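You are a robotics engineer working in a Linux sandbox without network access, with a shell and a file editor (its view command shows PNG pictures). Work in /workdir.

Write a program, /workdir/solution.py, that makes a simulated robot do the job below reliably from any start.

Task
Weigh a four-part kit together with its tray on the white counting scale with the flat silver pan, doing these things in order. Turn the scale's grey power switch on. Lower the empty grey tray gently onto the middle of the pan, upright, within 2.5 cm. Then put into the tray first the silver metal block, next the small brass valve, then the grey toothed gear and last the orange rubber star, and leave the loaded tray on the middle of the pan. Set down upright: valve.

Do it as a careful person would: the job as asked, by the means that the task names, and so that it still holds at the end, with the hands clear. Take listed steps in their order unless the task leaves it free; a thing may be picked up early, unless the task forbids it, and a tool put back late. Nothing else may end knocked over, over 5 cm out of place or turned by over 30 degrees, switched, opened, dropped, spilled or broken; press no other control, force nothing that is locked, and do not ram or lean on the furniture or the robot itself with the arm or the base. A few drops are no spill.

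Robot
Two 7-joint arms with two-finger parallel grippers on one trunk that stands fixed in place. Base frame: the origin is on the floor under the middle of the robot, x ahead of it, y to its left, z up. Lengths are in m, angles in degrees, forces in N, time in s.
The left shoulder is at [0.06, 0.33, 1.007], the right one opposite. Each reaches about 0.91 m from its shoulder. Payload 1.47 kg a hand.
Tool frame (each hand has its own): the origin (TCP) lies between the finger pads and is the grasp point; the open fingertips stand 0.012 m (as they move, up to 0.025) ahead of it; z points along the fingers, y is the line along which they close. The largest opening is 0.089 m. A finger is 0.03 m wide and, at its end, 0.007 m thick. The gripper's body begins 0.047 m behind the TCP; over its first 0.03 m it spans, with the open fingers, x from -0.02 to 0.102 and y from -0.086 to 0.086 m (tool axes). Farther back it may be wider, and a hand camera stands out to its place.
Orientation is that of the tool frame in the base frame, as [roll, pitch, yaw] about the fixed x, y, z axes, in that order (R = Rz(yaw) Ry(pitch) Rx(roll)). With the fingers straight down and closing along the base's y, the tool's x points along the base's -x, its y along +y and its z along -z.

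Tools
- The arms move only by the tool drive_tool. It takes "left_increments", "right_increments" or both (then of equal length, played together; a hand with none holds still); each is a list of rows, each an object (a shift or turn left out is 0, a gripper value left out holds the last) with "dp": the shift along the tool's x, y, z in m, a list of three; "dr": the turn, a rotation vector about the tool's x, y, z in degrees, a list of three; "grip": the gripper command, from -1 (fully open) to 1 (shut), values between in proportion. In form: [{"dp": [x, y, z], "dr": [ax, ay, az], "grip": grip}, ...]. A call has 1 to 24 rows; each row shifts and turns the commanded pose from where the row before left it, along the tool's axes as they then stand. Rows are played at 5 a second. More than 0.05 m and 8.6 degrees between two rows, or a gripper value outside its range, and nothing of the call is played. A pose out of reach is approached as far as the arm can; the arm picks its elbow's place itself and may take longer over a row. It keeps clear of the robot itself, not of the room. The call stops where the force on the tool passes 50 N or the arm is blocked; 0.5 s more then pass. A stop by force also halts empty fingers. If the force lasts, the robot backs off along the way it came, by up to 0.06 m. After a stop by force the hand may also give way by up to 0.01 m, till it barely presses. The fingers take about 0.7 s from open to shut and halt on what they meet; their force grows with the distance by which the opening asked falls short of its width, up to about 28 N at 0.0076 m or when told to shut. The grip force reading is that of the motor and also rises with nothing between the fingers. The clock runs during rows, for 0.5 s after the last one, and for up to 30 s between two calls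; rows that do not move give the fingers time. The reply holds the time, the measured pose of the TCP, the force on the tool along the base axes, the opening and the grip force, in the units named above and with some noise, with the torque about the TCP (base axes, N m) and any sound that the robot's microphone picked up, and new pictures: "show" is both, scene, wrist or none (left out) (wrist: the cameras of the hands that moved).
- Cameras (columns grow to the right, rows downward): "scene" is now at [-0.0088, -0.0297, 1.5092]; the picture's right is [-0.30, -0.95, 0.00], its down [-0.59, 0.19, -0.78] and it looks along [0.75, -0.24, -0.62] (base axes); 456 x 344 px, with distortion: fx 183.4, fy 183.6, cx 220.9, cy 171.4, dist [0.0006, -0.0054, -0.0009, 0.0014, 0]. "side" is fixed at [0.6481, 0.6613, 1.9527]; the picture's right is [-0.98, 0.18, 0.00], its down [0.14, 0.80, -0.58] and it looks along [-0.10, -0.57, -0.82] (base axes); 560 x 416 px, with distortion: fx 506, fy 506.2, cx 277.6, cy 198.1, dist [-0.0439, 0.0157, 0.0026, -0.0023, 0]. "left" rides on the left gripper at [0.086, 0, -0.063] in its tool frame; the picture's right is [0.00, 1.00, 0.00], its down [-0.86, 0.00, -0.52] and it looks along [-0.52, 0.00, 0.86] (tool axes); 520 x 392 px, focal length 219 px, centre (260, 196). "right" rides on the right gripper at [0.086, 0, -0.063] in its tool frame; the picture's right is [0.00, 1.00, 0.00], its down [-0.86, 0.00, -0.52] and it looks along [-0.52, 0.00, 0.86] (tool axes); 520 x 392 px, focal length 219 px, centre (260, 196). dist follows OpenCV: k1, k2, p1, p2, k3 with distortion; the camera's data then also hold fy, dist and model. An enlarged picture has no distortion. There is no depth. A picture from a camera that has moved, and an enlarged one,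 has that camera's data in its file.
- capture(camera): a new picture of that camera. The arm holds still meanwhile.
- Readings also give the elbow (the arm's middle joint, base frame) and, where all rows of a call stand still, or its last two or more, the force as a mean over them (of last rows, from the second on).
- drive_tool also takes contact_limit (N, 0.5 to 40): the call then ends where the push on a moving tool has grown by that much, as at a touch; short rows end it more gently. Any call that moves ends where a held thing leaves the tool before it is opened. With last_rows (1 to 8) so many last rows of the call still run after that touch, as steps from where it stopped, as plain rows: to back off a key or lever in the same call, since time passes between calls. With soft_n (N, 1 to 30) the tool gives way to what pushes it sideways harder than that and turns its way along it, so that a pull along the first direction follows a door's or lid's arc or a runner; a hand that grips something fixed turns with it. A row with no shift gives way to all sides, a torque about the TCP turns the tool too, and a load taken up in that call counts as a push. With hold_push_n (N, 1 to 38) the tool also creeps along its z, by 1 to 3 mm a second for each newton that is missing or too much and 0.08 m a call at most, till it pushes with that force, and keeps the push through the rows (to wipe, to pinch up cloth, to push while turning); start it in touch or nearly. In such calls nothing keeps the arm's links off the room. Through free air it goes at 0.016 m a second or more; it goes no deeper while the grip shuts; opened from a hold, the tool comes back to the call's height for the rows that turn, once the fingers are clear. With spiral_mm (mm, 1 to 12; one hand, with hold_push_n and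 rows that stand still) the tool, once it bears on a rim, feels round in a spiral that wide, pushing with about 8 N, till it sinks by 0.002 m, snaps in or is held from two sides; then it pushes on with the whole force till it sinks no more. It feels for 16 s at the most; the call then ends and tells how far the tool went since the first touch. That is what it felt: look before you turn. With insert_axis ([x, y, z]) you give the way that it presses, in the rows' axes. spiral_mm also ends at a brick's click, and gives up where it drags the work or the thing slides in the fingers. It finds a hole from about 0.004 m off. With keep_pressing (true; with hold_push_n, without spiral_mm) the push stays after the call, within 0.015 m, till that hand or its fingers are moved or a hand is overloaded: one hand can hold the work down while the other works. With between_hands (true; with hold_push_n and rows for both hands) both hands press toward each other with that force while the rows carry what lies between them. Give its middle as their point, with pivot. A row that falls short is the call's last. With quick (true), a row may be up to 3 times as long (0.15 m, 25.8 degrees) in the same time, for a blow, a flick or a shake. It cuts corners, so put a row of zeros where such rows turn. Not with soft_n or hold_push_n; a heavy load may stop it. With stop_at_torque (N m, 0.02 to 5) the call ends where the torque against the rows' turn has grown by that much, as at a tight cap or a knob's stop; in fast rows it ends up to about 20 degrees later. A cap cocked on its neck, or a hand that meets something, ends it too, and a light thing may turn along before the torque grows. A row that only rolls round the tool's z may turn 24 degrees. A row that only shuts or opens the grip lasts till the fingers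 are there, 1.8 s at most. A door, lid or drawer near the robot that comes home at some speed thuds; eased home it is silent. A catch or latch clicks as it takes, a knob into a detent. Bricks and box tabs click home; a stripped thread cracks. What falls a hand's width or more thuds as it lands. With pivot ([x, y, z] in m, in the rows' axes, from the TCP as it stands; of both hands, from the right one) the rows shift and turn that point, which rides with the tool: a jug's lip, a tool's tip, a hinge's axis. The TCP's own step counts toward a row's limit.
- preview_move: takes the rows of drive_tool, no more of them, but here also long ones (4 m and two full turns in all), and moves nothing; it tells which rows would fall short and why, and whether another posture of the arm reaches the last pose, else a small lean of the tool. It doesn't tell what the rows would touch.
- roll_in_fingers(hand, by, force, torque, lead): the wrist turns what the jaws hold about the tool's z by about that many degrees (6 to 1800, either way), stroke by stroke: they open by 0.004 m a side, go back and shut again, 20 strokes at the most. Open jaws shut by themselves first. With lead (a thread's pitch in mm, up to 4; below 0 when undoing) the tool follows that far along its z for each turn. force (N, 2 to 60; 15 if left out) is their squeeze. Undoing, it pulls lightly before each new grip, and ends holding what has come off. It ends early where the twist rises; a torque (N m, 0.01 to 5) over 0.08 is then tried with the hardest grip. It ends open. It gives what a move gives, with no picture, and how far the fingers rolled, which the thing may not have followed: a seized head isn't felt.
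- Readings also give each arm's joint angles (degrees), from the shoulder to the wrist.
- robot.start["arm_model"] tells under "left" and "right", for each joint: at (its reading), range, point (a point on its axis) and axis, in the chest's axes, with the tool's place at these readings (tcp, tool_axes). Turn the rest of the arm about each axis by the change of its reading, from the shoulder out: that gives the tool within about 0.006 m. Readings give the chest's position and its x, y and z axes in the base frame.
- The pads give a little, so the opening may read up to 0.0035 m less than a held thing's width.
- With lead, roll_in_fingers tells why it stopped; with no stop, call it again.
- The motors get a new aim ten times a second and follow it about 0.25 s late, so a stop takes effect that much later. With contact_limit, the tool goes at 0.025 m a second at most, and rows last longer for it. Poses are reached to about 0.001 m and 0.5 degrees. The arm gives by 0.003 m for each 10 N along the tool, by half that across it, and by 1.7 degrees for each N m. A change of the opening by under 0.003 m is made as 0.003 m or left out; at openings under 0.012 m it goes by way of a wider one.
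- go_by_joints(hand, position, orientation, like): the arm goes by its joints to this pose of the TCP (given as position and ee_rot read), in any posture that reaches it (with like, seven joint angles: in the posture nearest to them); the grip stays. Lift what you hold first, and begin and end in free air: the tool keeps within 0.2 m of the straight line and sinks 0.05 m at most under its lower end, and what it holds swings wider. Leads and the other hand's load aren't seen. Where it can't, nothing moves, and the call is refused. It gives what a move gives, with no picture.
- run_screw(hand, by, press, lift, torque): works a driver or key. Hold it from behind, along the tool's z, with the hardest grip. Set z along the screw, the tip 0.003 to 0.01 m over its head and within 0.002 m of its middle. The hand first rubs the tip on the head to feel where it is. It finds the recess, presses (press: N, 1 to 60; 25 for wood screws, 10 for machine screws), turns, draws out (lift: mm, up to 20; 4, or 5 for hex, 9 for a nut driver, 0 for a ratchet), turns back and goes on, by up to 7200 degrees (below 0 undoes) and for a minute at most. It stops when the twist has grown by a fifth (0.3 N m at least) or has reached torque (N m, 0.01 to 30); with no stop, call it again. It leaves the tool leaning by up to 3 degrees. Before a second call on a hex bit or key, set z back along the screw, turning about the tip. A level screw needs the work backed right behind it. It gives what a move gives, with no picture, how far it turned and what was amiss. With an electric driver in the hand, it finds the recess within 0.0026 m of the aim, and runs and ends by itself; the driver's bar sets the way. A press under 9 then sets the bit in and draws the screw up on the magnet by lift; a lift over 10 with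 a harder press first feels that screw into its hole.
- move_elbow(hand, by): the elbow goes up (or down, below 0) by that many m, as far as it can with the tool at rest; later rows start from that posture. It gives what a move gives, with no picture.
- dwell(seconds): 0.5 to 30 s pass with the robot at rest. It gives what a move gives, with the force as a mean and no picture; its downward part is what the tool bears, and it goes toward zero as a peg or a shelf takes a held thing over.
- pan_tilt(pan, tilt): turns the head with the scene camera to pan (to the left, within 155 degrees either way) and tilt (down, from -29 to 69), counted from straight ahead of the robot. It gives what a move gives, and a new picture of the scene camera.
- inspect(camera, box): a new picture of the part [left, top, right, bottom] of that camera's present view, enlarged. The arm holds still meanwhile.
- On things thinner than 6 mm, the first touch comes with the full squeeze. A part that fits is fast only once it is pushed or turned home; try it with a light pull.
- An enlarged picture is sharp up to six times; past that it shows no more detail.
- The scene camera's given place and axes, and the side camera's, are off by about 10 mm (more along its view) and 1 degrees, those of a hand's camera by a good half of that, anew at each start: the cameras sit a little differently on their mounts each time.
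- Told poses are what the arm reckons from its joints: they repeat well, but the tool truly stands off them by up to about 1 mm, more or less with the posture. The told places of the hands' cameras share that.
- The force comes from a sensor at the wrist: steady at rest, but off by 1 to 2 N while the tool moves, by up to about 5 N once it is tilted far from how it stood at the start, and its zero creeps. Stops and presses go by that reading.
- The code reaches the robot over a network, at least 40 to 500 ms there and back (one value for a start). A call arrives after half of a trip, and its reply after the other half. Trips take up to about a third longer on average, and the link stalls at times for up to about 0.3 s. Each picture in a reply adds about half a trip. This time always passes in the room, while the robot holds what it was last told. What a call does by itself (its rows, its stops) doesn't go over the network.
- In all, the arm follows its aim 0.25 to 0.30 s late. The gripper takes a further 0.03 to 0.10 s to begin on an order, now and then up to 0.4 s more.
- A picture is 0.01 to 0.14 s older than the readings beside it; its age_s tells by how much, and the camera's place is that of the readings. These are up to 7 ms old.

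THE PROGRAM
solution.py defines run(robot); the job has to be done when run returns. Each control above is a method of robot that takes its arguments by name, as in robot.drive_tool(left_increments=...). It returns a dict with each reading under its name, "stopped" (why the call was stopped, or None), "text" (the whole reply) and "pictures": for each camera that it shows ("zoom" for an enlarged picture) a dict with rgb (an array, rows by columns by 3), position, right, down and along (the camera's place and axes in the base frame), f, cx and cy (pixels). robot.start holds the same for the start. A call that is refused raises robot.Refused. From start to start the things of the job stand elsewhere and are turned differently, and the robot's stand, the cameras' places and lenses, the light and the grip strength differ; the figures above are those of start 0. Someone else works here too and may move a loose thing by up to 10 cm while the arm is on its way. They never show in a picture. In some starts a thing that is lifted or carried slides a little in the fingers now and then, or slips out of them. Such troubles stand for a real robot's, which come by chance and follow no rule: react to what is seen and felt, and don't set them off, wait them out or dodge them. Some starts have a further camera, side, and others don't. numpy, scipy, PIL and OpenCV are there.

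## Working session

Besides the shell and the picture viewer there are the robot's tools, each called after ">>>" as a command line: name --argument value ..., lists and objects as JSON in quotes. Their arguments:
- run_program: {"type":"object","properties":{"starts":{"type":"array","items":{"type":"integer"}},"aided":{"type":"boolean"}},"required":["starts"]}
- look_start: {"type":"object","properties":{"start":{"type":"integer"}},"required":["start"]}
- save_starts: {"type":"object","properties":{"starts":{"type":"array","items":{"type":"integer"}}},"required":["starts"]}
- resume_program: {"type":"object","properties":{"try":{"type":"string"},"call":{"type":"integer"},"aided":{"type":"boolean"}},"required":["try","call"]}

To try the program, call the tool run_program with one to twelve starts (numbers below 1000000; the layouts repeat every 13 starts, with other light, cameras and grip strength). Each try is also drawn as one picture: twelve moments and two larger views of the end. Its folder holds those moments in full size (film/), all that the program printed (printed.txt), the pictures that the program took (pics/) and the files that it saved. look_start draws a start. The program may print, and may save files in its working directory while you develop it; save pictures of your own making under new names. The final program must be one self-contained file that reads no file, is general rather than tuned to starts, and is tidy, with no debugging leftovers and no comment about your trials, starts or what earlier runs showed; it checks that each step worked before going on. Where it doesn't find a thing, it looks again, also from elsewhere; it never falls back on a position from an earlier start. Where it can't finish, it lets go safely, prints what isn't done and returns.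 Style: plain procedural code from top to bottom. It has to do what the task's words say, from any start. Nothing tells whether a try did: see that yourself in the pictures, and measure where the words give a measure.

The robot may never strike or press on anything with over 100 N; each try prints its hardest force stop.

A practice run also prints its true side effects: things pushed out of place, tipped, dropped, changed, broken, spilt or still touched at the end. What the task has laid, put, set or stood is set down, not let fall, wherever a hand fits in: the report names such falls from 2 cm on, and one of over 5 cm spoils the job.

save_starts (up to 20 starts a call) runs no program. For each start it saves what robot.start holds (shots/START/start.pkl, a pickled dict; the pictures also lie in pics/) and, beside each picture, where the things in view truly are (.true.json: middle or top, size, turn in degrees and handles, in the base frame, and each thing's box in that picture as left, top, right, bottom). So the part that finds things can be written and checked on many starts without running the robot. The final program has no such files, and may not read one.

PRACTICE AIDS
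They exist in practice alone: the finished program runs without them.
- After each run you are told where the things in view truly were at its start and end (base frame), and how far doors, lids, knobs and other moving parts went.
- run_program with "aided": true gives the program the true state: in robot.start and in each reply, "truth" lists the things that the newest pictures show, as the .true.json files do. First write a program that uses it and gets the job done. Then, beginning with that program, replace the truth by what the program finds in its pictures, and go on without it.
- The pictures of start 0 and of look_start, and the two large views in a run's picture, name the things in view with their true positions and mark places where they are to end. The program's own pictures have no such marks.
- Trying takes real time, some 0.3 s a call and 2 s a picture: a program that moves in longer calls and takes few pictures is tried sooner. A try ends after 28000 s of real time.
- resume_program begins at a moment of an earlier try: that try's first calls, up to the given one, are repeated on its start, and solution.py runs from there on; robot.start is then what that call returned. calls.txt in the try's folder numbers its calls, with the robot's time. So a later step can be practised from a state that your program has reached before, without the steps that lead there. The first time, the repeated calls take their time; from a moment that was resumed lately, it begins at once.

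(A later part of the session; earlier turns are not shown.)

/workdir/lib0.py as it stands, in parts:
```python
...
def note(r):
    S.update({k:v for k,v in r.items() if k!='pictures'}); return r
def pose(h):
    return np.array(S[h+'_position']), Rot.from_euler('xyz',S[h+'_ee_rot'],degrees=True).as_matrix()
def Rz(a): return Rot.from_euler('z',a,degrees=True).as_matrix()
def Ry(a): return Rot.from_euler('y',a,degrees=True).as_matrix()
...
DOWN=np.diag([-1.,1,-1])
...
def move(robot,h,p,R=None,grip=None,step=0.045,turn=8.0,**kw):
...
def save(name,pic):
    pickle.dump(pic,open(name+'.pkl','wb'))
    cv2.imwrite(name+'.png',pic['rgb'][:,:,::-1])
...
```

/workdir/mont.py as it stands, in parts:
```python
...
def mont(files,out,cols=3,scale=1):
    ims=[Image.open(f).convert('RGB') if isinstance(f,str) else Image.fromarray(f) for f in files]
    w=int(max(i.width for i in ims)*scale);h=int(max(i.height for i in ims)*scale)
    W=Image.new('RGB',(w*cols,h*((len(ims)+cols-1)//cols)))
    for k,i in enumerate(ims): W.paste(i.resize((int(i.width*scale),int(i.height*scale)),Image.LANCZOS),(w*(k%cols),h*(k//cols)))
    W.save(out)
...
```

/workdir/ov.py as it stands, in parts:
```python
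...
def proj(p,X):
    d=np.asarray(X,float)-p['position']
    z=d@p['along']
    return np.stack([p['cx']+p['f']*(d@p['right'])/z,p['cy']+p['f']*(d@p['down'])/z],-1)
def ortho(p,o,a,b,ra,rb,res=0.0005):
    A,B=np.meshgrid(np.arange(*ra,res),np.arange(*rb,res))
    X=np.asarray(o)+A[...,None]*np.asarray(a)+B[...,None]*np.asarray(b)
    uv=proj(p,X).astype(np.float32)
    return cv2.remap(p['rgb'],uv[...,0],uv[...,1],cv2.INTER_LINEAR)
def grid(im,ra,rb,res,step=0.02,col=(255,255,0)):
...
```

View /workdir/v/m.png

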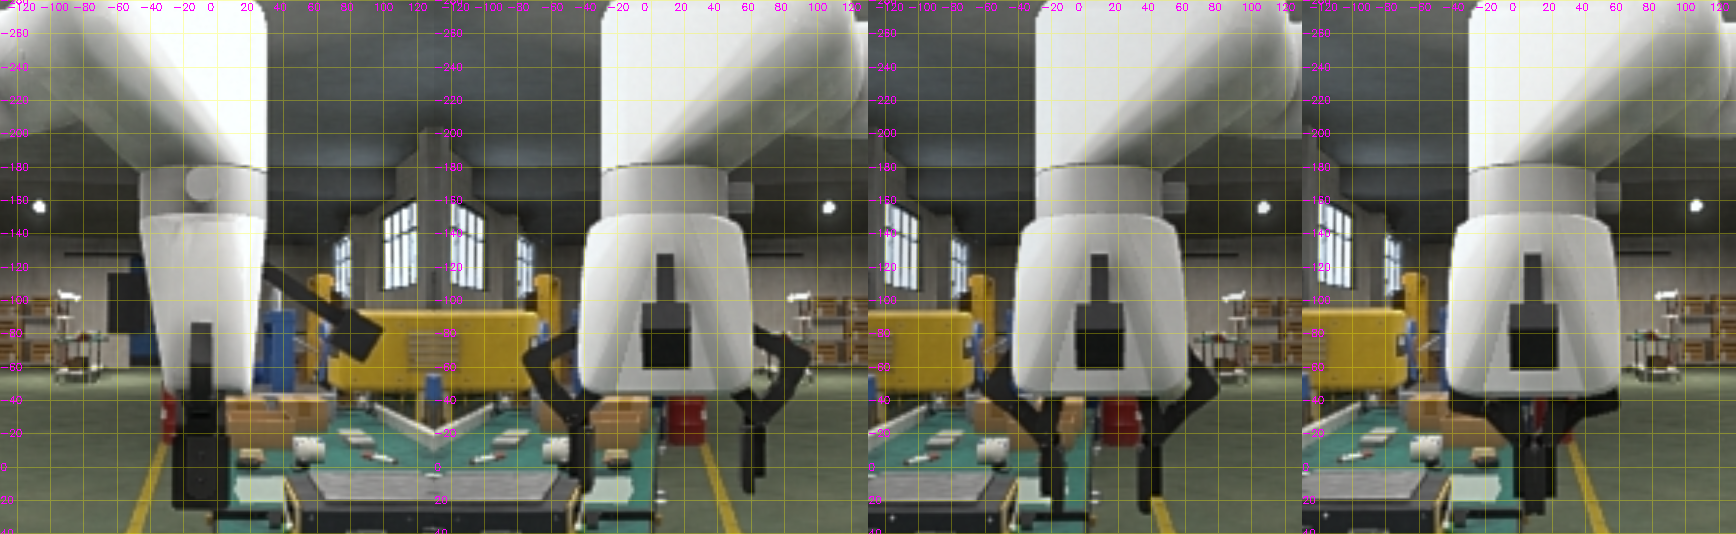

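View /workdir/v/m2.png

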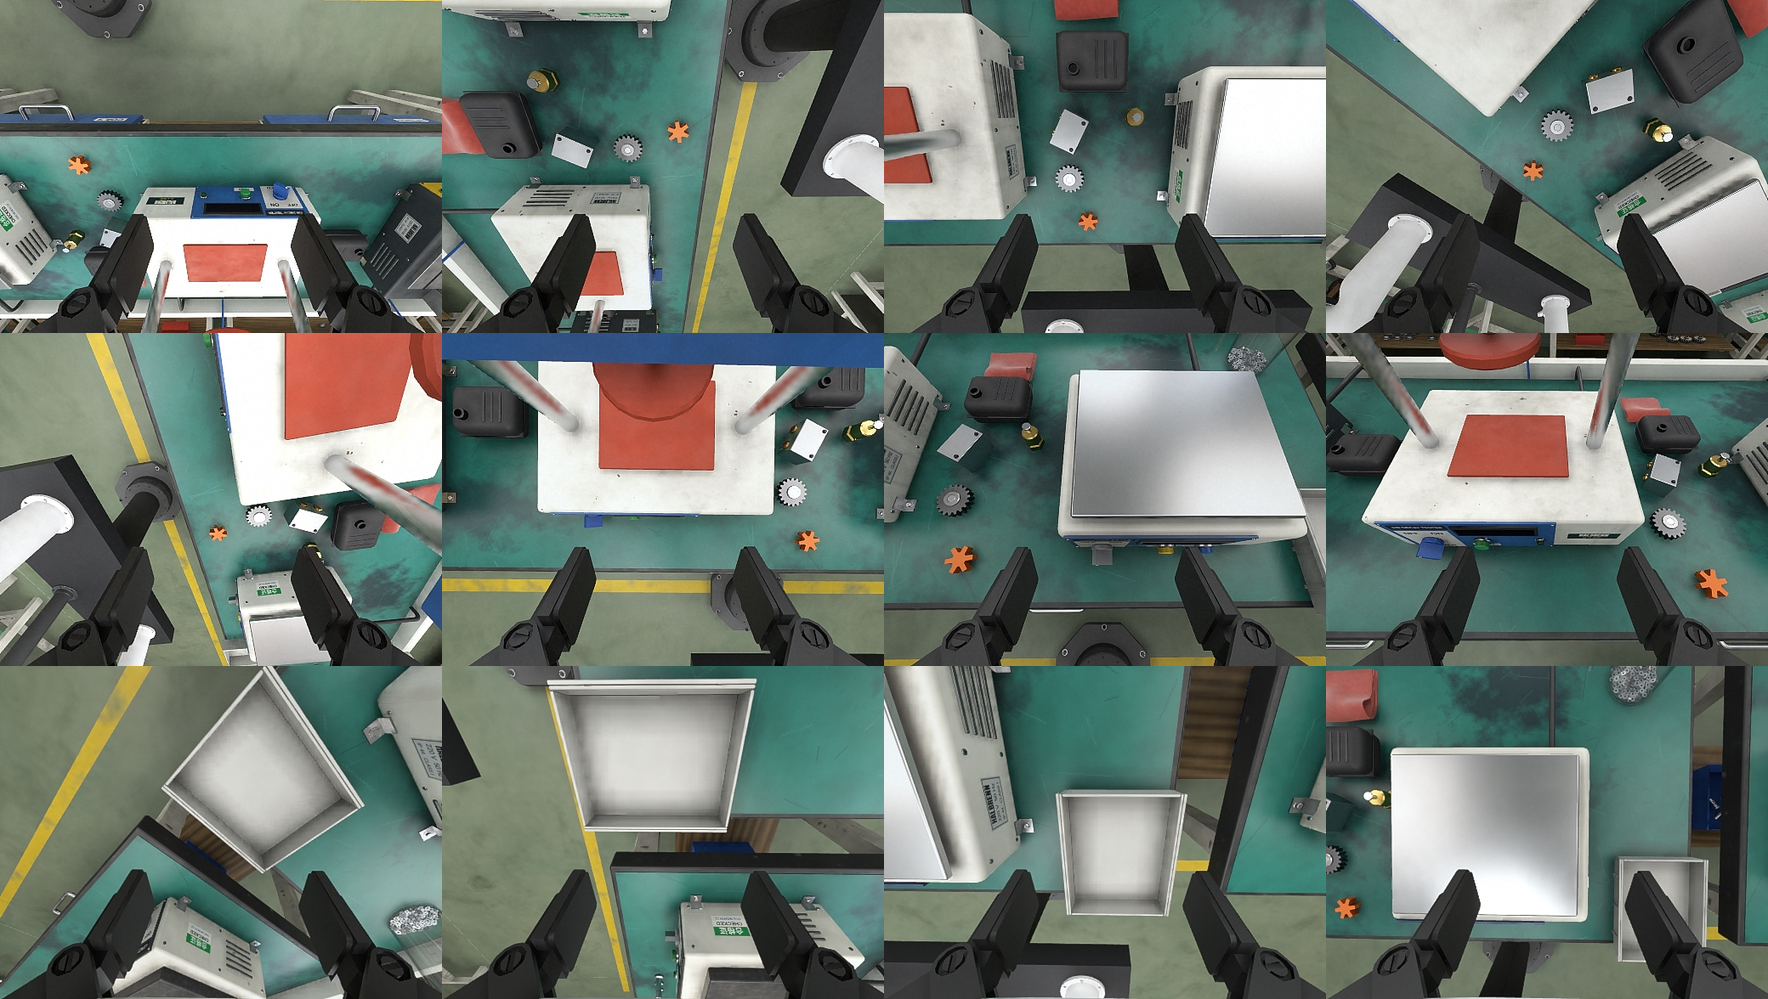

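```bash
cd /workdir
cat > cal.py <<'E'
import numpy as np,cv2,pickle,glob,time,itertools
from scipy.optimize import least_squares
from scipy.spatial.transform import Rotation as Rot
def axes(p): return np.column_stack([p['right'],p['down'],p['along']])
def feats(p):
    g=cv2.cvtColor(p['rgb'],cv2.COLOR_RGB2GRAY)
    g=cv2.resize(g,None,fx=2,fy=2,interpolation=cv2.INTER_CUBIC)
    k,d=cv2.SIFT_create(1500,enable_precise_upscale=True).detectAndCompute(g,None)
    uv=(np.array([q.pt for q in k])+.5)/2
    return np.column_stack([(uv[:,0]-p['cx'])/p['f'],(uv[:,1]-p['cy'])/p['f'],np.ones(len(uv))]),d
def calibrate(ps,verbose=True):
    F=[feats(p) for p in ps];I=[];J=[];A=[];B=[]
    for i,j in itertools.combinations(range(len(ps)),2):
        if np.linalg.norm(ps[i]['position']-ps[j]['position'])<0.03: continue
        for m,n in cv2.BFMatcher().knnMatch(F[i][1],F[j][1],k=2):
            if m.distance<.75*n.distance:
                a,b=F[i][0][m.queryIdx],F[j][0][m.trainIdx]
                if np.linalg.norm(a-b)>0.02: I.append(i);J.append(j);A.append(a);B.append(b)
    I,J,A,B=map(np.array,(I,J,A,B))
    Rs=np.array([axes(p) for p in ps]);Ps=np.array([p['position'] for p in ps])
    def res(x,keep):
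        R=Rs@Rot.from_rotvec(x[3:]).as_matrix();P=Ps+Rs@x[:3]
        a=np.einsum('nij,nj->ni',R[I],A);b=np.einsum('nij,nj->ni',R[J],B);t=P[J]-P[I]
        e=np.einsum('ni,ni->n',np.cross(a,b),t)
        na=np.einsum('nji,nj->ni',R[I],np.cross(b,t))[:,:2];nb=np.einsum('nji,nj->ni',R[J],np.cross(t,a))[:,:2]
        return (219*e/np.sqrt((na**2).sum(1)+(nb**2).sum(1)))[keep]
    x=np.zeros(6);allk=np.ones(len(I),bool)
    for lim in(12,4,1.5):
        keep=abs(res(x,allk))<lim
        s=least_squares(lambda x:np.r_[res(x,keep),x[:3]/0.01*.3,x[3:]/0.02*.3],x,loss='cauchy',f_scale=lim/4,x_scale=0.01);x=s.x
    r=res(x,keep);cov=np.linalg.inv(s.jac.T@s.jac)*np.mean(r**2)
    if verbose:print(len(I),keep.sum(),'rms %.2f'%np.sqrt(np.mean(r**2)),(x[:3]*1000).round(1),np.degrees(x[3:]).round(2),'sd',(np.sqrt(np.diag(cov))[:3]*1000).round(1),np.degrees(np.sqrt(np.diag(cov))[3:]).round(2))
    return x
def fix(p,x):
    q=dict(p);R=axes(p);q['position']=p['position']+R@x[:3];R=R@Rot.from_rotvec(x[3:]).as_matrix()
    q['right'],q['down'],q['along']=R.T;q['cx']=p['cx']-.5;q['cy']=p['cy']-.5;return q
if __name__=='__main__':
    L=[pickle.load(open(f,'rb')) for f in sorted(glob.glob('runs/005_start0/L*.pkl'))]
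    R=[pickle.load(open(f,'rb')) for f in sorted(glob.glob('runs/005_start0/R*.pkl'))]
    t=time.time();xl=calibrate(L);print(time.time()-t);xr=calibrate(R)
    calibrate(L[::2]);calibrate(L[1::2]);calibrate(L[3:8]);calibrate([L[i] for i in (0,1,4,6,11)]);calibrate(R[::2]);calibrate(R[1::2])
    pickle.dump([fix(p,xl) for p in L]+[fix(p,xr) for p in R],open('cal0.pkl','wb'))
E
python3 cal.py
```

```text
8604 1131 rms 0.65 [-2.  -2.9 -7.9] [0.79 0.42 0.04] sd [0.2 0.3 0.3] [0.04 0.02 0.02]
3.6364948749542236
1992 331 rms 0.50 [-2.   3.4 -1.7] [ 0.37 -0.85 -0.18] sd [0.2 0.6 0.8] [0.06 0.03 0.05]
2379 265 rms 0.58 [-1.8 -3.3 -8.1] [0.73 0.42 0.02] sd [0.4 0.5 0.5] [0.06 0.04 0.04]
1598 168 rms 0.61 [ -0.8  -0.  -10.4] [0.98 0.22 0.36] sd [0.6 0.6 1.1] [0.04 0.09 0.15]
883 145 rms 0.60 [ 1.8 -4.1 -8.8] [ 0.43 -0.19 -0.25] sd [0.6 2.  2.3] [0.15 0.12 0.22]
883 159 rms 1.26 [-0.2 -2.2 -8.8] [0.8  0.22 0.21] sd [2.5 5.3 4.7] [0.52 0.3  0.23]
429 67 rms 0.48 [-1.   1.1  1. ] [ 0.18 -0.94 -0.08] sd [0.6 1.7 2.2] [0.16 0.06 0.08]
343 41 rms 0.59 [ 2.1 -7.   8.8] [-0.64 -1.47  0.39] sd [0.2 1.  1.5] [0.12 0.08 0.16]
```

```bash
cd /workdir; python3 -c "
from ov import *;from mont import mont
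P=pickle.load(open('cal0.pkl','rb'))
o=np.array([.68,-.1,.8]);U,V,Z=np.eye(3)
ims=[]
def add(i,o,a,b,ra,rb,res,step=.02): ims.append(grid(ortho(P[i],o,a,b,ra,rb,res),ra,rb,res,step))
add(12,o+.126*Z,V,U,(-.17,.17),(-.18,.16),.0006)
add(12,o+.11*Z,V,U,(-.17,.17),(-.18,.16),.0006)
add(4,o+.135*V,U,Z,(-.18,.16),(-.02,.14),.0006)
add(0,o-.14*U,V,Z,(-.17,.17),(-.02,.14),.0006)
add(10,o+.11*Z,V,U,(.42,.9),(-.18,.22),.00085,.04)
add(4,o+.48*V,U,Z,(-.18,.3),(-.02,.45),.00085,.04)
mont(ims,'v/m.png',3)
"
```

```text
(no output)
```

View /workdir/v/m.png

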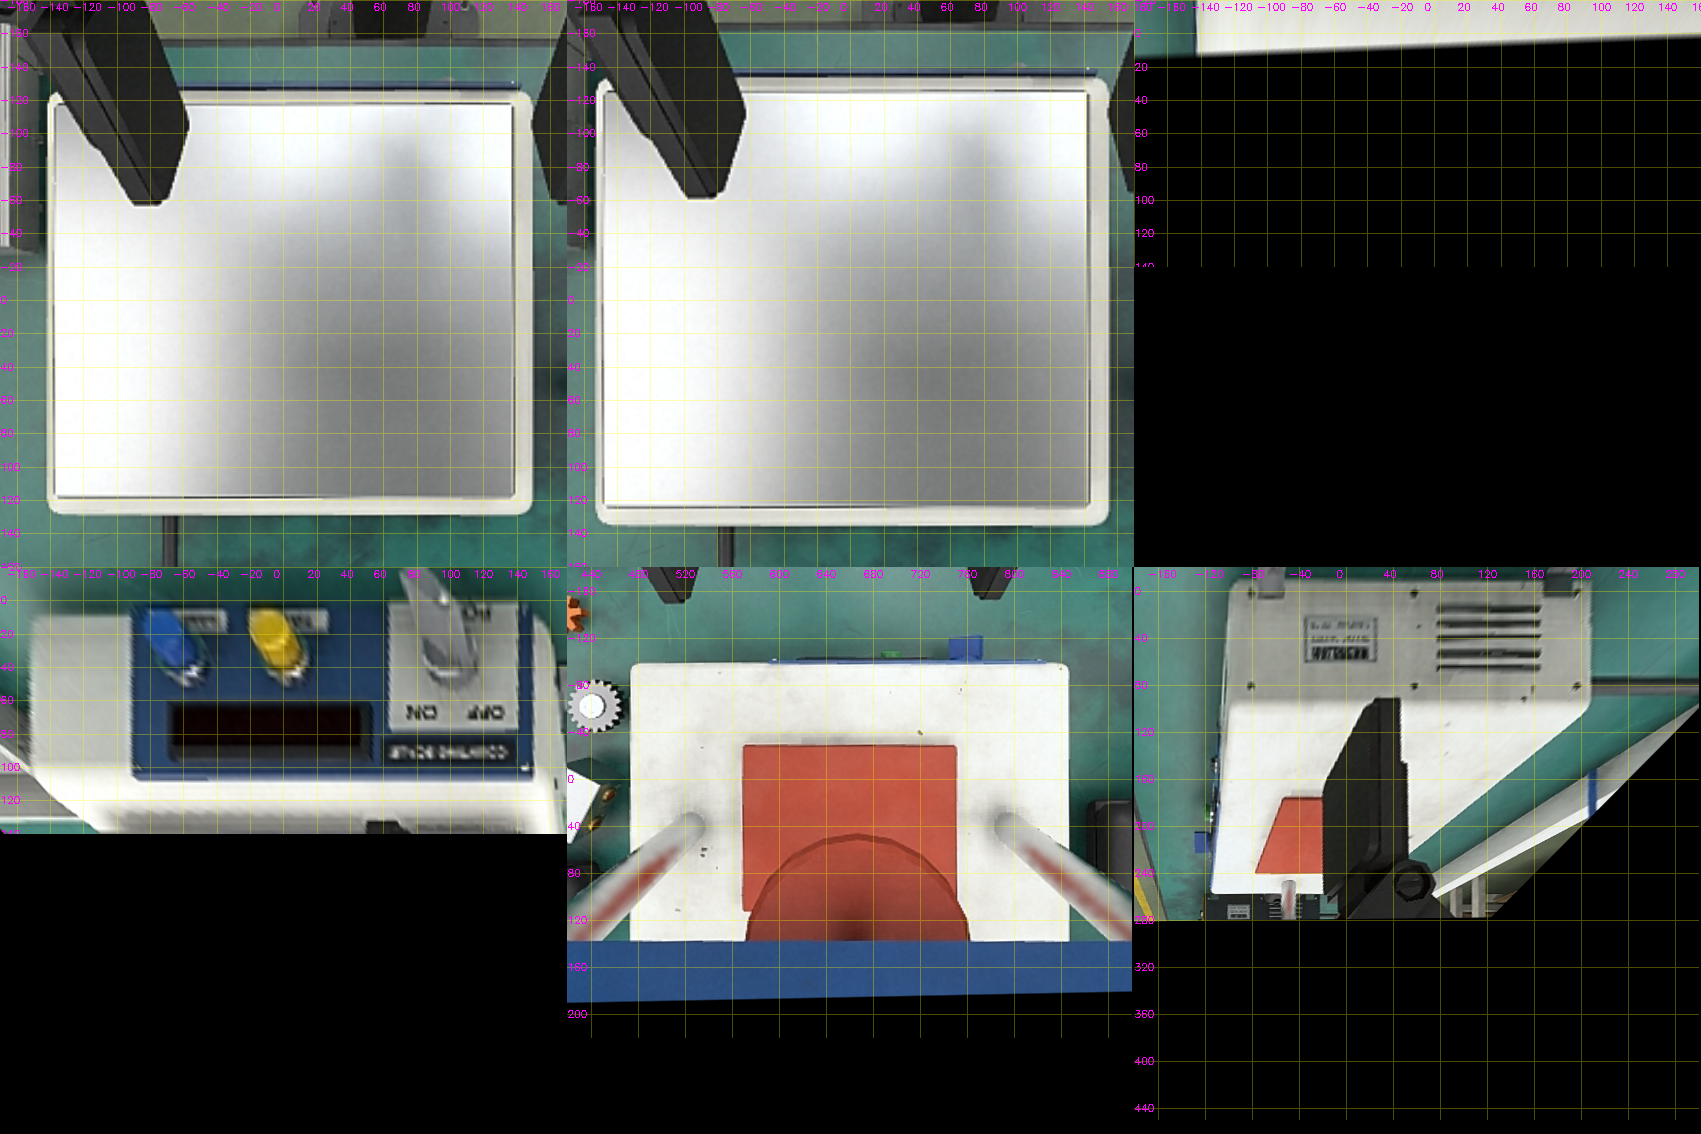

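```bash
cd /workdir; cat > cal.py <<'E'
import numpy as np,cv2,pickle,glob,time,itertools
from scipy.optimize import least_squares
from scipy.spatial.transform import Rotation as Rot
from ov import proj
def axes(p): return np.column_stack([p['right'],p['down'],p['along']])
def feats(p):
    res=0.0008
    g=np.arange(-.4,.4,res)
    X=np.stack(np.broadcast_arrays(p['position'][0]+g[None,:],p['position'][1]+g[:,None],0.82),-1)
    d=(X-p['position'])@axes(p);z=np.maximum(d[...,2],1e-3)
    u=(p['cx']-.5+p['f']*d[...,0]/z).astype('f4');v=(p['cy']-.5+p['f']*d[...,1]/z).astype('f4')
    im=cv2.remap(cv2.cvtColor(p['rgb'],cv2.COLOR_RGB2GRAY),u,v,cv2.INTER_CUBIC)
    ok=np.ones((392,520),'u1');ok[240:,:190]=0;ok[240:,330:]=0
    ok=cv2.erode(cv2.remap(ok,u,v,cv2.INTER_NEAREST),np.ones((15,15),'u1'))
    s=cv2.SIFT_create(1500,contrastThreshold=0.02,enable_precise_upscale=True)
    k={q.pt:cv2.KeyPoint(*q.pt,q.size,0,q.response,q.octave) for q in s.detect(im,ok) if q.size<12}
    k,de=s.compute(im,list(k.values()))
    uv=np.array([q.pt for q in k])
    X=np.column_stack([p['position'][:2]+g[0]+uv*res,np.full(len(uv),.82)])
    d=(X-p['position'])@axes(p)
    return d/d[:,2:],de
def calibrate(ps,verbose=True):
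    F=[feats(p) for p in ps];I=[];J=[];A=[];B=[]
    for i,j in itertools.combinations(range(len(ps)),2):
        if np.linalg.norm(ps[i]['position']-ps[j]['position'])<0.03: continue
        for m,n in cv2.BFMatcher().knnMatch(F[i][1],F[j][1],k=2):
            if m.distance<.8*n.distance:
                a,b=F[i][0][m.queryIdx],F[j][0][m.trainIdx]
                I.append(i);J.append(j);A.append(a);B.append(b)
    I,J,A,B=map(np.array,(I,J,A,B))
    Rs=np.array([axes(p) for p in ps]);Ps=np.array([p['position'] for p in ps])
    def res(x,keep):
        R=Rs@Rot.from_rotvec(x[3:]).as_matrix();P=Ps+Rs@x[:3]
        a=np.einsum('nij,nj->ni',R[I],A);b=np.einsum('nij,nj->ni',R[J],B);t=P[J]-P[I]
        e=np.einsum('ni,ni->n',np.cross(a,b),t)
        na=np.einsum('nji,nj->ni',R[I],np.cross(b,t))[:,:2];nb=np.einsum('nji,nj->ni',R[J],np.cross(t,a))[:,:2]
        return (219*e/np.sqrt((na**2).sum(1)+(nb**2).sum(1)))[keep]
    x=np.zeros(6);allk=np.ones(len(I),bool)
    for lim in(12,4,1.5):
        keep=abs(res(x,allk))<lim
        s=least_squares(lambda x:np.r_[res(x,keep),x[:3]/0.01*.3,x[3:]/0.02*.3],x,loss='cauchy',f_scale=lim/4,x_scale=0.01);x=s.x
    r=res(x,keep);cov=np.linalg.inv(s.jac.T@s.jac)*np.mean(r**2)
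    if verbose:print(len(I),keep.sum(),'rms %.2f'%np.sqrt(np.mean(r**2)),(x[:3]*1000).round(1),np.degrees(x[3:]).round(2),'sd',(np.sqrt(np.diag(cov))[:3]*1000).round(1),np.degrees(np.sqrt(np.diag(cov))[3:]).round(2))
    return x
def fix(p,x):
    q=dict(p);R=axes(p);q['position']=p['position']+R@x[:3];R=R@Rot.from_rotvec(x[3:]).as_matrix()
    q['right'],q['down'],q['along']=R.T;q['cx']=p['cx']-.5;q['cy']=p['cy']-.5;return q
if __name__=='__main__':
    L=[pickle.load(open(f,'rb')) for f in sorted(glob.glob('runs/005_start0/L*.pkl'))]
    R=[pickle.load(open(f,'rb')) for f in sorted(glob.glob('runs/005_start0/R*.pkl'))]
    t=time.time();xl=calibrate(L);print(time.time()-t);xr=calibrate(R)
    calibrate(L[::2]);calibrate(L[1::2]);calibrate(L[3:8]);calibrate([L[i] for i in (0,1,4,6,11)]);calibrate(R[::2]);calibrate(R[1::2])
    pickle.dump([fix(p,xl) for p in L]+[fix(p,xr) for p in R],open('cal0.pkl','wb'))
    pickle.dump((xl,xr),open('x0.pkl','wb'))
E
python3 cal.py
cat > wire.py <<'E'
from ov import *;from mont import mont
import itertools
def boxedges(lo,hi):
    c=np.array(list(itertools.product(*zip(lo,hi))))
    return [(a,b) for a,b in itertools.combinations(c,2) if (a!=b).sum()==1]
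def draw(p,edges,o,sc=2):
    im=cv2.resize(p['rgb'],None,fx=sc,fy=sc,interpolation=cv2.INTER_CUBIC)
    for a,b in edges:
        X=o+np.linspace(a,b,40);ok=(X-p['position'])@p['along']>.02
        for q in (proj(p,X[ok])+.5)*sc-.5: cv2.circle(im,tuple(int(round(v)) for v in np.clip(q,-9,9999)),1,(255,0,255),-1)
    return im
if __name__=='__main__':
    P=pickle.load(open('cal0.pkl','rb'));o=np.array([.68,-.1,.8])
    E=boxedges((-.14,-.16,0),(.14,.16,.11))+boxedges((-.12,-.14,.116),(.12,.14,.126))+boxedges((-.11,.46,0),(.21,.86,.10))+boxedges((-.035,.565,.104),(.115,.755,.104))+boxedges((0,.49,.33),(.08,.83,.36))+boxedges((.005,.625,.36),(.075,.695,.46))+boxedges((.03,.51,.1),(.05,.53,.33))+boxedges((-.287,-.38,0),(.4,.9,0))
    st=pickle.load(open('shots/4/start.pkl','rb'));s9=pickle.load(open('shots/9/start.pkl','rb'))
    mont([draw(P[6],E,o),draw(P[14],E,o),draw(st['pictures']['scene'],E,np.array([.63,-.05,.8])),draw(s9['pictures']['side'],E,np.array([.63,-.1,.8]))],'v/m.png',2,.8)
E
python3 wire.py
```

```text
15066 4519 rms 0.46 [-2.5 -2.6 -8. ] [0.84 0.48 0.07] sd [0.1 0.2 0.1] [0.02 0.01 0.01]
6.541490793228149
2589 373 rms 0.66 [-2.1  3.2 -2. ] [ 0.32 -0.8  -0.21] sd [0.3 0.7 0.9] [0.07 0.05 0.08]
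3782 1033 rms 0.42 [-2.3 -3.1 -8.2] [0.76 0.45 0.07] sd [0.2 0.2 0.2] [0.02 0.02 0.01]
2930 858 rms 0.37 [-2.3 -3.7 -7.6] [0.67 0.44 0.05] sd [0.2 0.3 0.2] [0.03 0.03 0.04]
1653 631 rms 0.39 [-2.2 -2.8 -7.9] [ 0.77  0.42 -0.01] sd [0.4 0.7 0.5] [0.08 0.06 0.05]
1460 562 rms 0.94 [-1.4 -2.5 -7.8] [0.82 0.33 0.15] sd [1.1 1.8 1.5] [0.2  0.14 0.09]
670 108 rms 0.78 [-3.5  1.7  3.8] [ 0.68 -0.5   0.33] sd [0.6 2.3 3.3] [0.22 0.08 0.18]
461 55 rms 0.75 [ 2.3  6.9 -3.7] [ 0.91 -1.56 -0.42] sd [0.5 2.7 2.4] [0.21 0.19 0.41]
```

View /workdir/v/m.png

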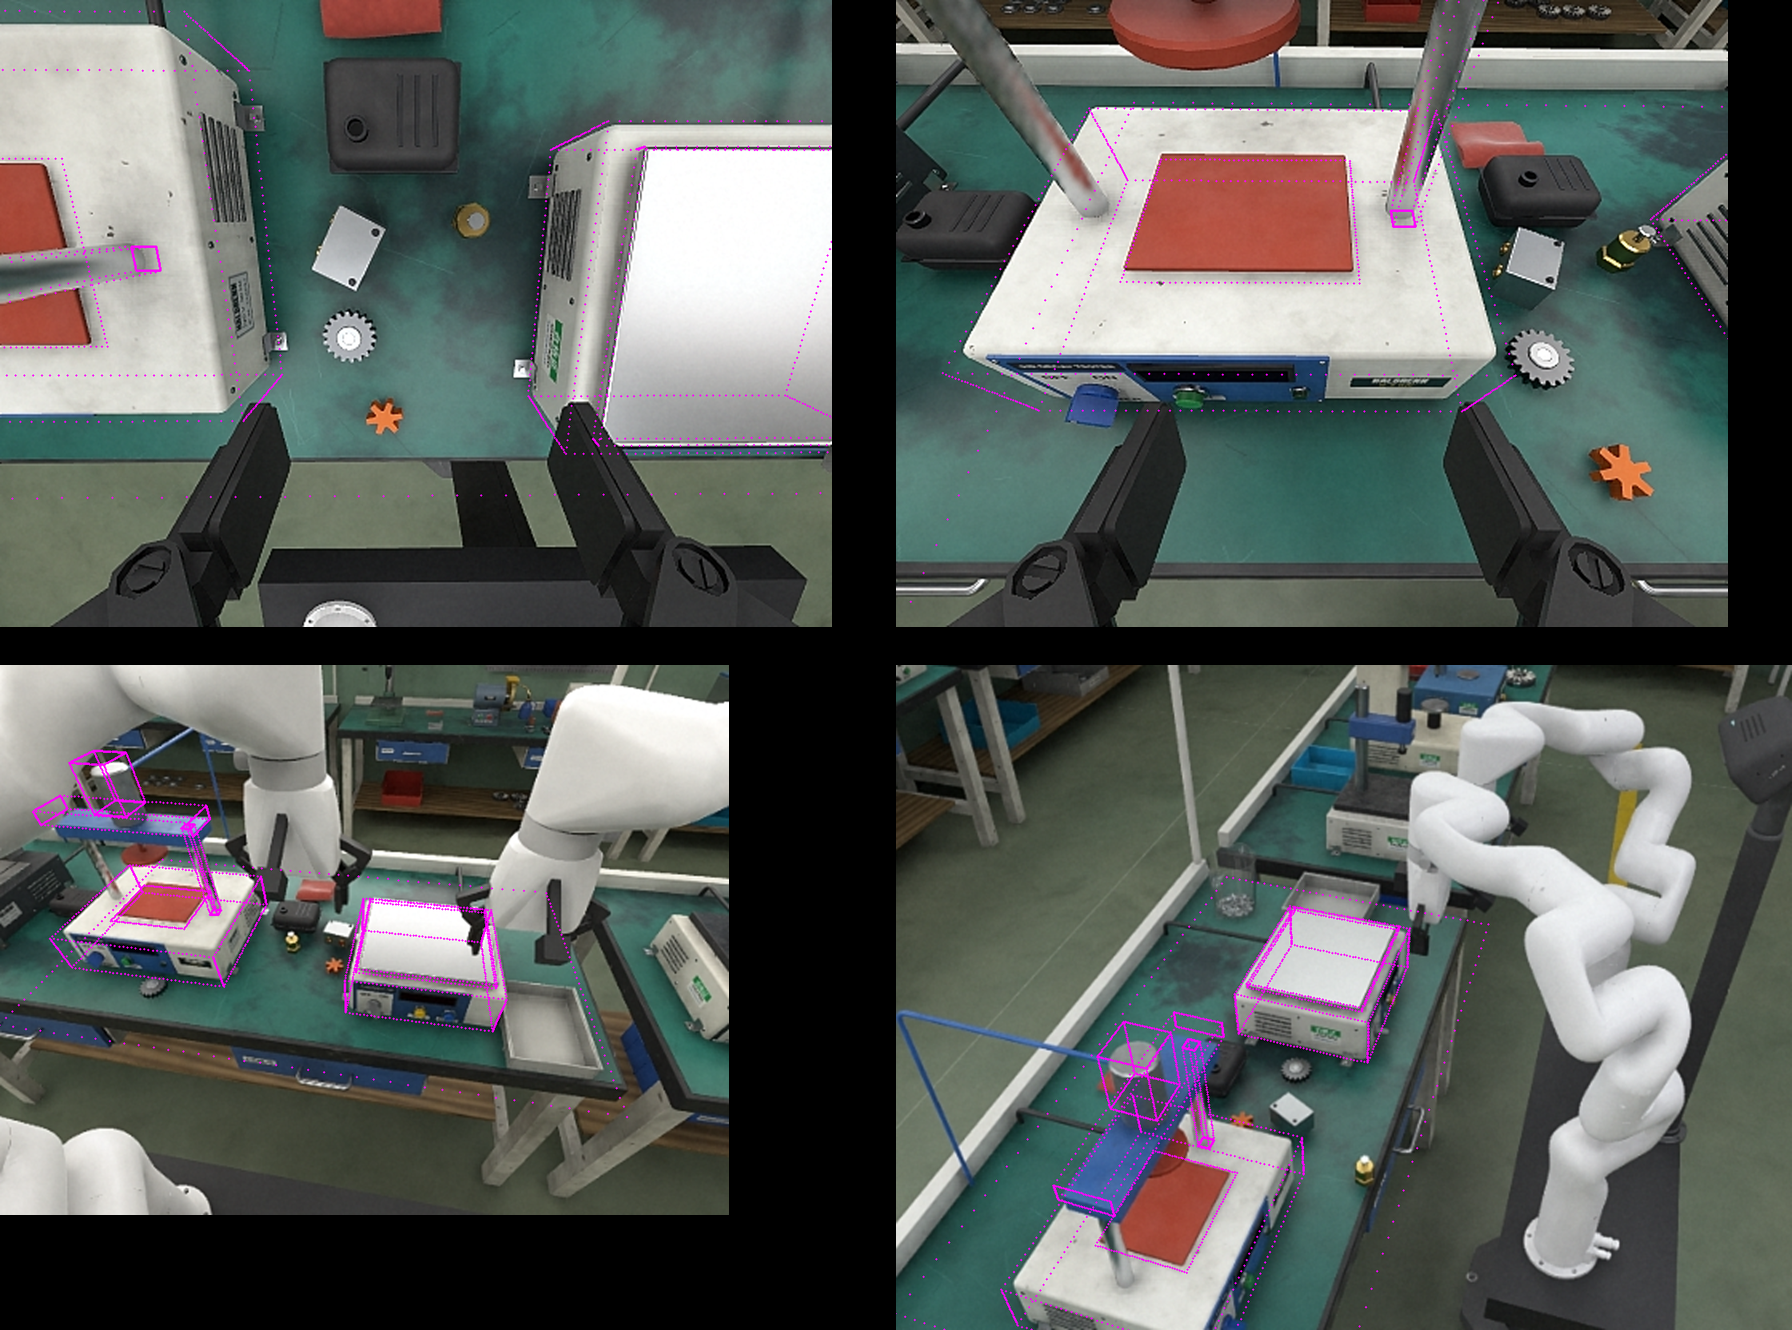

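```bash
cd /workdir
cat > ex4.py <<'E'
def proj(p,X):
    d=np.asarray(X,float)-p['position'];z=d@p['along']
    return np.array([p['cx']+p['f']*(d@p['right'])/z,p['cy']+p['f']*(d@p['down'])/z])
def zoom(robot,h,name,X,r):
    o,R=pose(h);c=o+R@[.086,0,-.063]
    p=dict(position=c,right=R@[0,1,0],down=R@[-.8557,0,-.5174],along=R@[-.5174,0,.8557],f=219.4,cx=260,cy=196)
    uv=proj(p,X);k=r*219.4/((X-c)@p['along'])
    p=robot.inspect(camera=h,box=[int(max(0,uv[0]-k*1.33)),int(max(0,uv[1]-k)),int(min(520,uv[0]+k*1.33)),int(min(392,uv[1]+k))])['pictures']['zoom']
    save(name,p)
def yawto(robot,h,p,y0,y1,lean=0):
    p0=pose(h)[0]
    n=max(1,int(np.ceil(abs(y1-y0)/90)))
    for i in range(1,n+1):
        move(robot,h,p0+(np.array(p)-p0)*i/n,Rz(y0+(y1-y0)*i/n)@Ry(lean*i/n)@DOWN)
def run(robot):
    note(robot.start)
    T=dict(blk=[0.722,0.265,.822],val=[0.749,0.143,.83],gear=[0.621,0.274,.81],star=[0.517,0.237,.807])
    yawto(robot,'left',[.62,.22,1.0],0,180,25)
    for n,X in T.items(): zoom(robot,'left',n+'0',np.array(X),.055)
    move(robot,'left',[.5,.2,.95],Rz(180)@Ry(40)@DOWN)
    move(robot,'left',[.5,.16,.86],Rz(180)@Ry(75)@DOWN)
    for n,X in T.items():
        if n in('val','blk'):zoom(robot,'left',n+'1',np.array(X),.05)
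    move(robot,'left',[.5,.2,.95],Rz(180)@Ry(40)@DOWN)
    move(robot,'left',[.44,.003,.93],Rz(180)@Ry(40)@DOWN)
    move(robot,'left',[.44,.003,.83],Rz(180)@Ry(85)@DOWN)
    zoom(robot,'left','knob0',np.array([.526,.003,.843]),.035)
    move(robot,'left',[.44,.003,.95],Rz(180)@Ry(40)@DOWN)
    move(robot,'left',[.47,.003,.98],Rz(180)@Ry(25)@DOWN)
    zoom(robot,'left','knob1',np.array([.526,.003,.843]),.035)
    move(robot,'left',[.4,.3,1.1],Rz(180)@Ry(25)@DOWN)
    yawto(robot,'right',[.47,-.415,1.0],0,-180,30)
    zoom(robot,'right','tray0',np.array([.533,-.415,.84]),.13)
    move(robot,'right',[.36,-.415,.95],Rz(-180)@Ry(50)@DOWN)
    move(robot,'right',[.36,-.415,.84],Rz(-180)@Ry(80)@DOWN)
    zoom(robot,'right','tray1',np.array([.44,-.415,.83]),.08)
E
cat lib0.py ex4.py > solution.py
```

```text
(no output)
```

>>> run_program --starts '[0]' --aided true

```text
start 0: the program ran to its end; ended at 33 s after 24 calls; force stops 0; side effects: none; picture: runs/006_start0/film.png
truly, at the start (base frame, m): counting scale power switch middle [0.526, 0.003, 0.843], turned to 0.0 degrees (shut 0.0, open 90.0); counting tray middle [0.533, -0.415, 0.82], turned -90.0 degrees; scale pan top [0.68, -0.1, 0.926], turned -90.0 degrees; valve block middle [0.722, 0.265, 0.822], turned 153.0 degrees; counting tray top [0.533, -0.415, 0.804], turned -90.0 degrees; poppet valve middle [0.749, 0.143, 0.82], turned -168.0 degrees; hardened pump gear middle [0.621, 0.274, 0.809], turned 180.0 degrees; coupling spider middle [0.517, 0.237, 0.807], turned 91.0 degrees; counting scale tare button middle [0.529, -0.095, 0.84], slid to -0.0 (shut 0.0, open 0.004); counting scale sample button middle [0.529, -0.155, 0.84], slid to -0.0 (shut 0.0, open 0.004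); scale pan middle [0.68, -0.1, 0.921], slid to -0.0 (shut 0.0, open 0.005)
truly, at the end (base frame, m): counting scale power switch middle [0.526, 0.003, 0.843], turned to 0.0 degrees (shut 0.0, open 90.0); counting tray middle [0.533, -0.415, 0.82], turned -90.0 degrees; scale pan top [0.68, -0.1, 0.926], turned -90.0 degrees; valve block middle [0.722, 0.265, 0.822], turned 153.0 degrees; counting tray top [0.533, -0.415, 0.804], turned -90.0 degrees; poppet valve middle [0.749, 0.143, 0.82], turned -168.0 degrees; hardened pump gear middle [0.621, 0.274, 0.809], turned 180.0 degrees; coupling spider middle [0.517, 0.237, 0.807], turned 91.0 degrees; counting scale sample button middle [0.529, -0.155, 0.84], slid to -0.0 (shut 0.0, open 0.004); counting scale tare button middle [0.529, -0.095, 0.84], slid to -0.0 (shut 0.0, open 0.004); length gauge power switch middle [0.566, -0.747, 0.843], turned to 0.0 degrees (shut 0.0, open 90.0); air decay tester sealing pad middle [0.72, 0.56, 1.06], slid to 0.0 (shut 0.0, open 0.08); air decay tester test button middle [0.569, 0.605, 0.841], slid to -0.0 (shut 0.0, open 0.004); scale pan middle [0.68, -0.1, 0.921], slid to -0.0 (shut 0.0, open 0.005)
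truly, parts that move: counting scale power switch turns from 0 (shut) to 90 (open) degrees: 0 at the start, 0 to 0 on the way, 0 at the end; counting scale tare button slides from 0 (shut) to 4 (open) mm: -0 at the start, -0 to -0 on the way, -0 at the end; counting scale sample button slides from 0 (shut) to 4 (open) mm: -0 at the start, -0 to -0 on the way, -0 at the end; scale pan slides from 0 (shut) to 5 (open) mm: -0 at the start, -0 to -0 on the way, -0 at the end; poppet stem slides from 0 (shut) to 8 (open) mm: -0 at the start, -0 to -0 on the way, -0 at the end; coils drawer slides from 0 (shut) to 359 (open) mm: 0 at the start, 0 to 0 on the way, 0 at the end; air decay tester sealing pad slides from 0 (shut) to 80 (open) mm: 0 at the start, 0 to 0 on the way, 0 at the end; air decay tester test button slides from 0 (shut) to 4 (open) mm: -0 at the start, -0 to -0 on the way, -0 at the end
miss right 0.1107 clock: 33.1
left_position: [0.4007, 0.3005, 1.1002]
left_ee_rot: [179.8, -25.2, 0.2]
left_ft_force: [-0.1, 0.3, 0.2]
left_moment: [-0.07, 0.0, -0.02]
left_opening: 0.0887
left_finger_force: 0.2
left_joint angles: [15.9, -47.5, -6.3, 142.1, -10.4, 60.7, 13.8]
left_elbow: [-0.112, 0.3848, 1.243]
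right
```

```bash
cd /workdir; python3 -c "
from ov import *;from mont import mont;from cal import fix
xl,xr=pickle.load(open('x0.pkl','rb'))
L=lambda n:fix(pickle.load(open(f'runs/006_start0/{n}.pkl','rb')),xr if 'tray' in n else xl)
U,V,Z=np.eye(3);ims=[]
def add(n,o,a,b,r,res,step=.01,rb=None): ims.append(grid(ortho(L(n),o,a,b,(-r,r),rb or (-r,r),res),(-r,r),rb or (-r,r),res,step))
def d(a):return np.array([np.cos(np.radians(a)),np.sin(np.radians(a)),0])
add('blk0',[0.722,0.265,.845],d(153),d(243),.05,.00025)
add('gear0',[0.621,0.274,.812],V,U,.04,.0002)
add('star0',[0.517,0.237,.814],V,U,.04,.0002)
add('val1',[0.749,0.143,.8],V,-Z,.04,.0002,rb=(-.07,.01))
add('blk1',[0.722,0.265,.8],V,-Z,.05,.00025,rb=(-.08,.02))
add('knob0',[.518,.003,.843],-V,-Z,.04,.0002)
add('knob1',[.526,.003,.843],V,U,.04,.0002)
add('tray0',[.533,-.415,.84],V,U,.12,.0006,.02)
add('tray1',[.433,-.415,.8],V,-Z,.1,.0005,.02,rb=(-.12,.05))
add('val0',[0.749,0.143,.84],V,U,.04,.0002)
mont(ims,'v/m.png',4)
"
```

```text
(no output)
```

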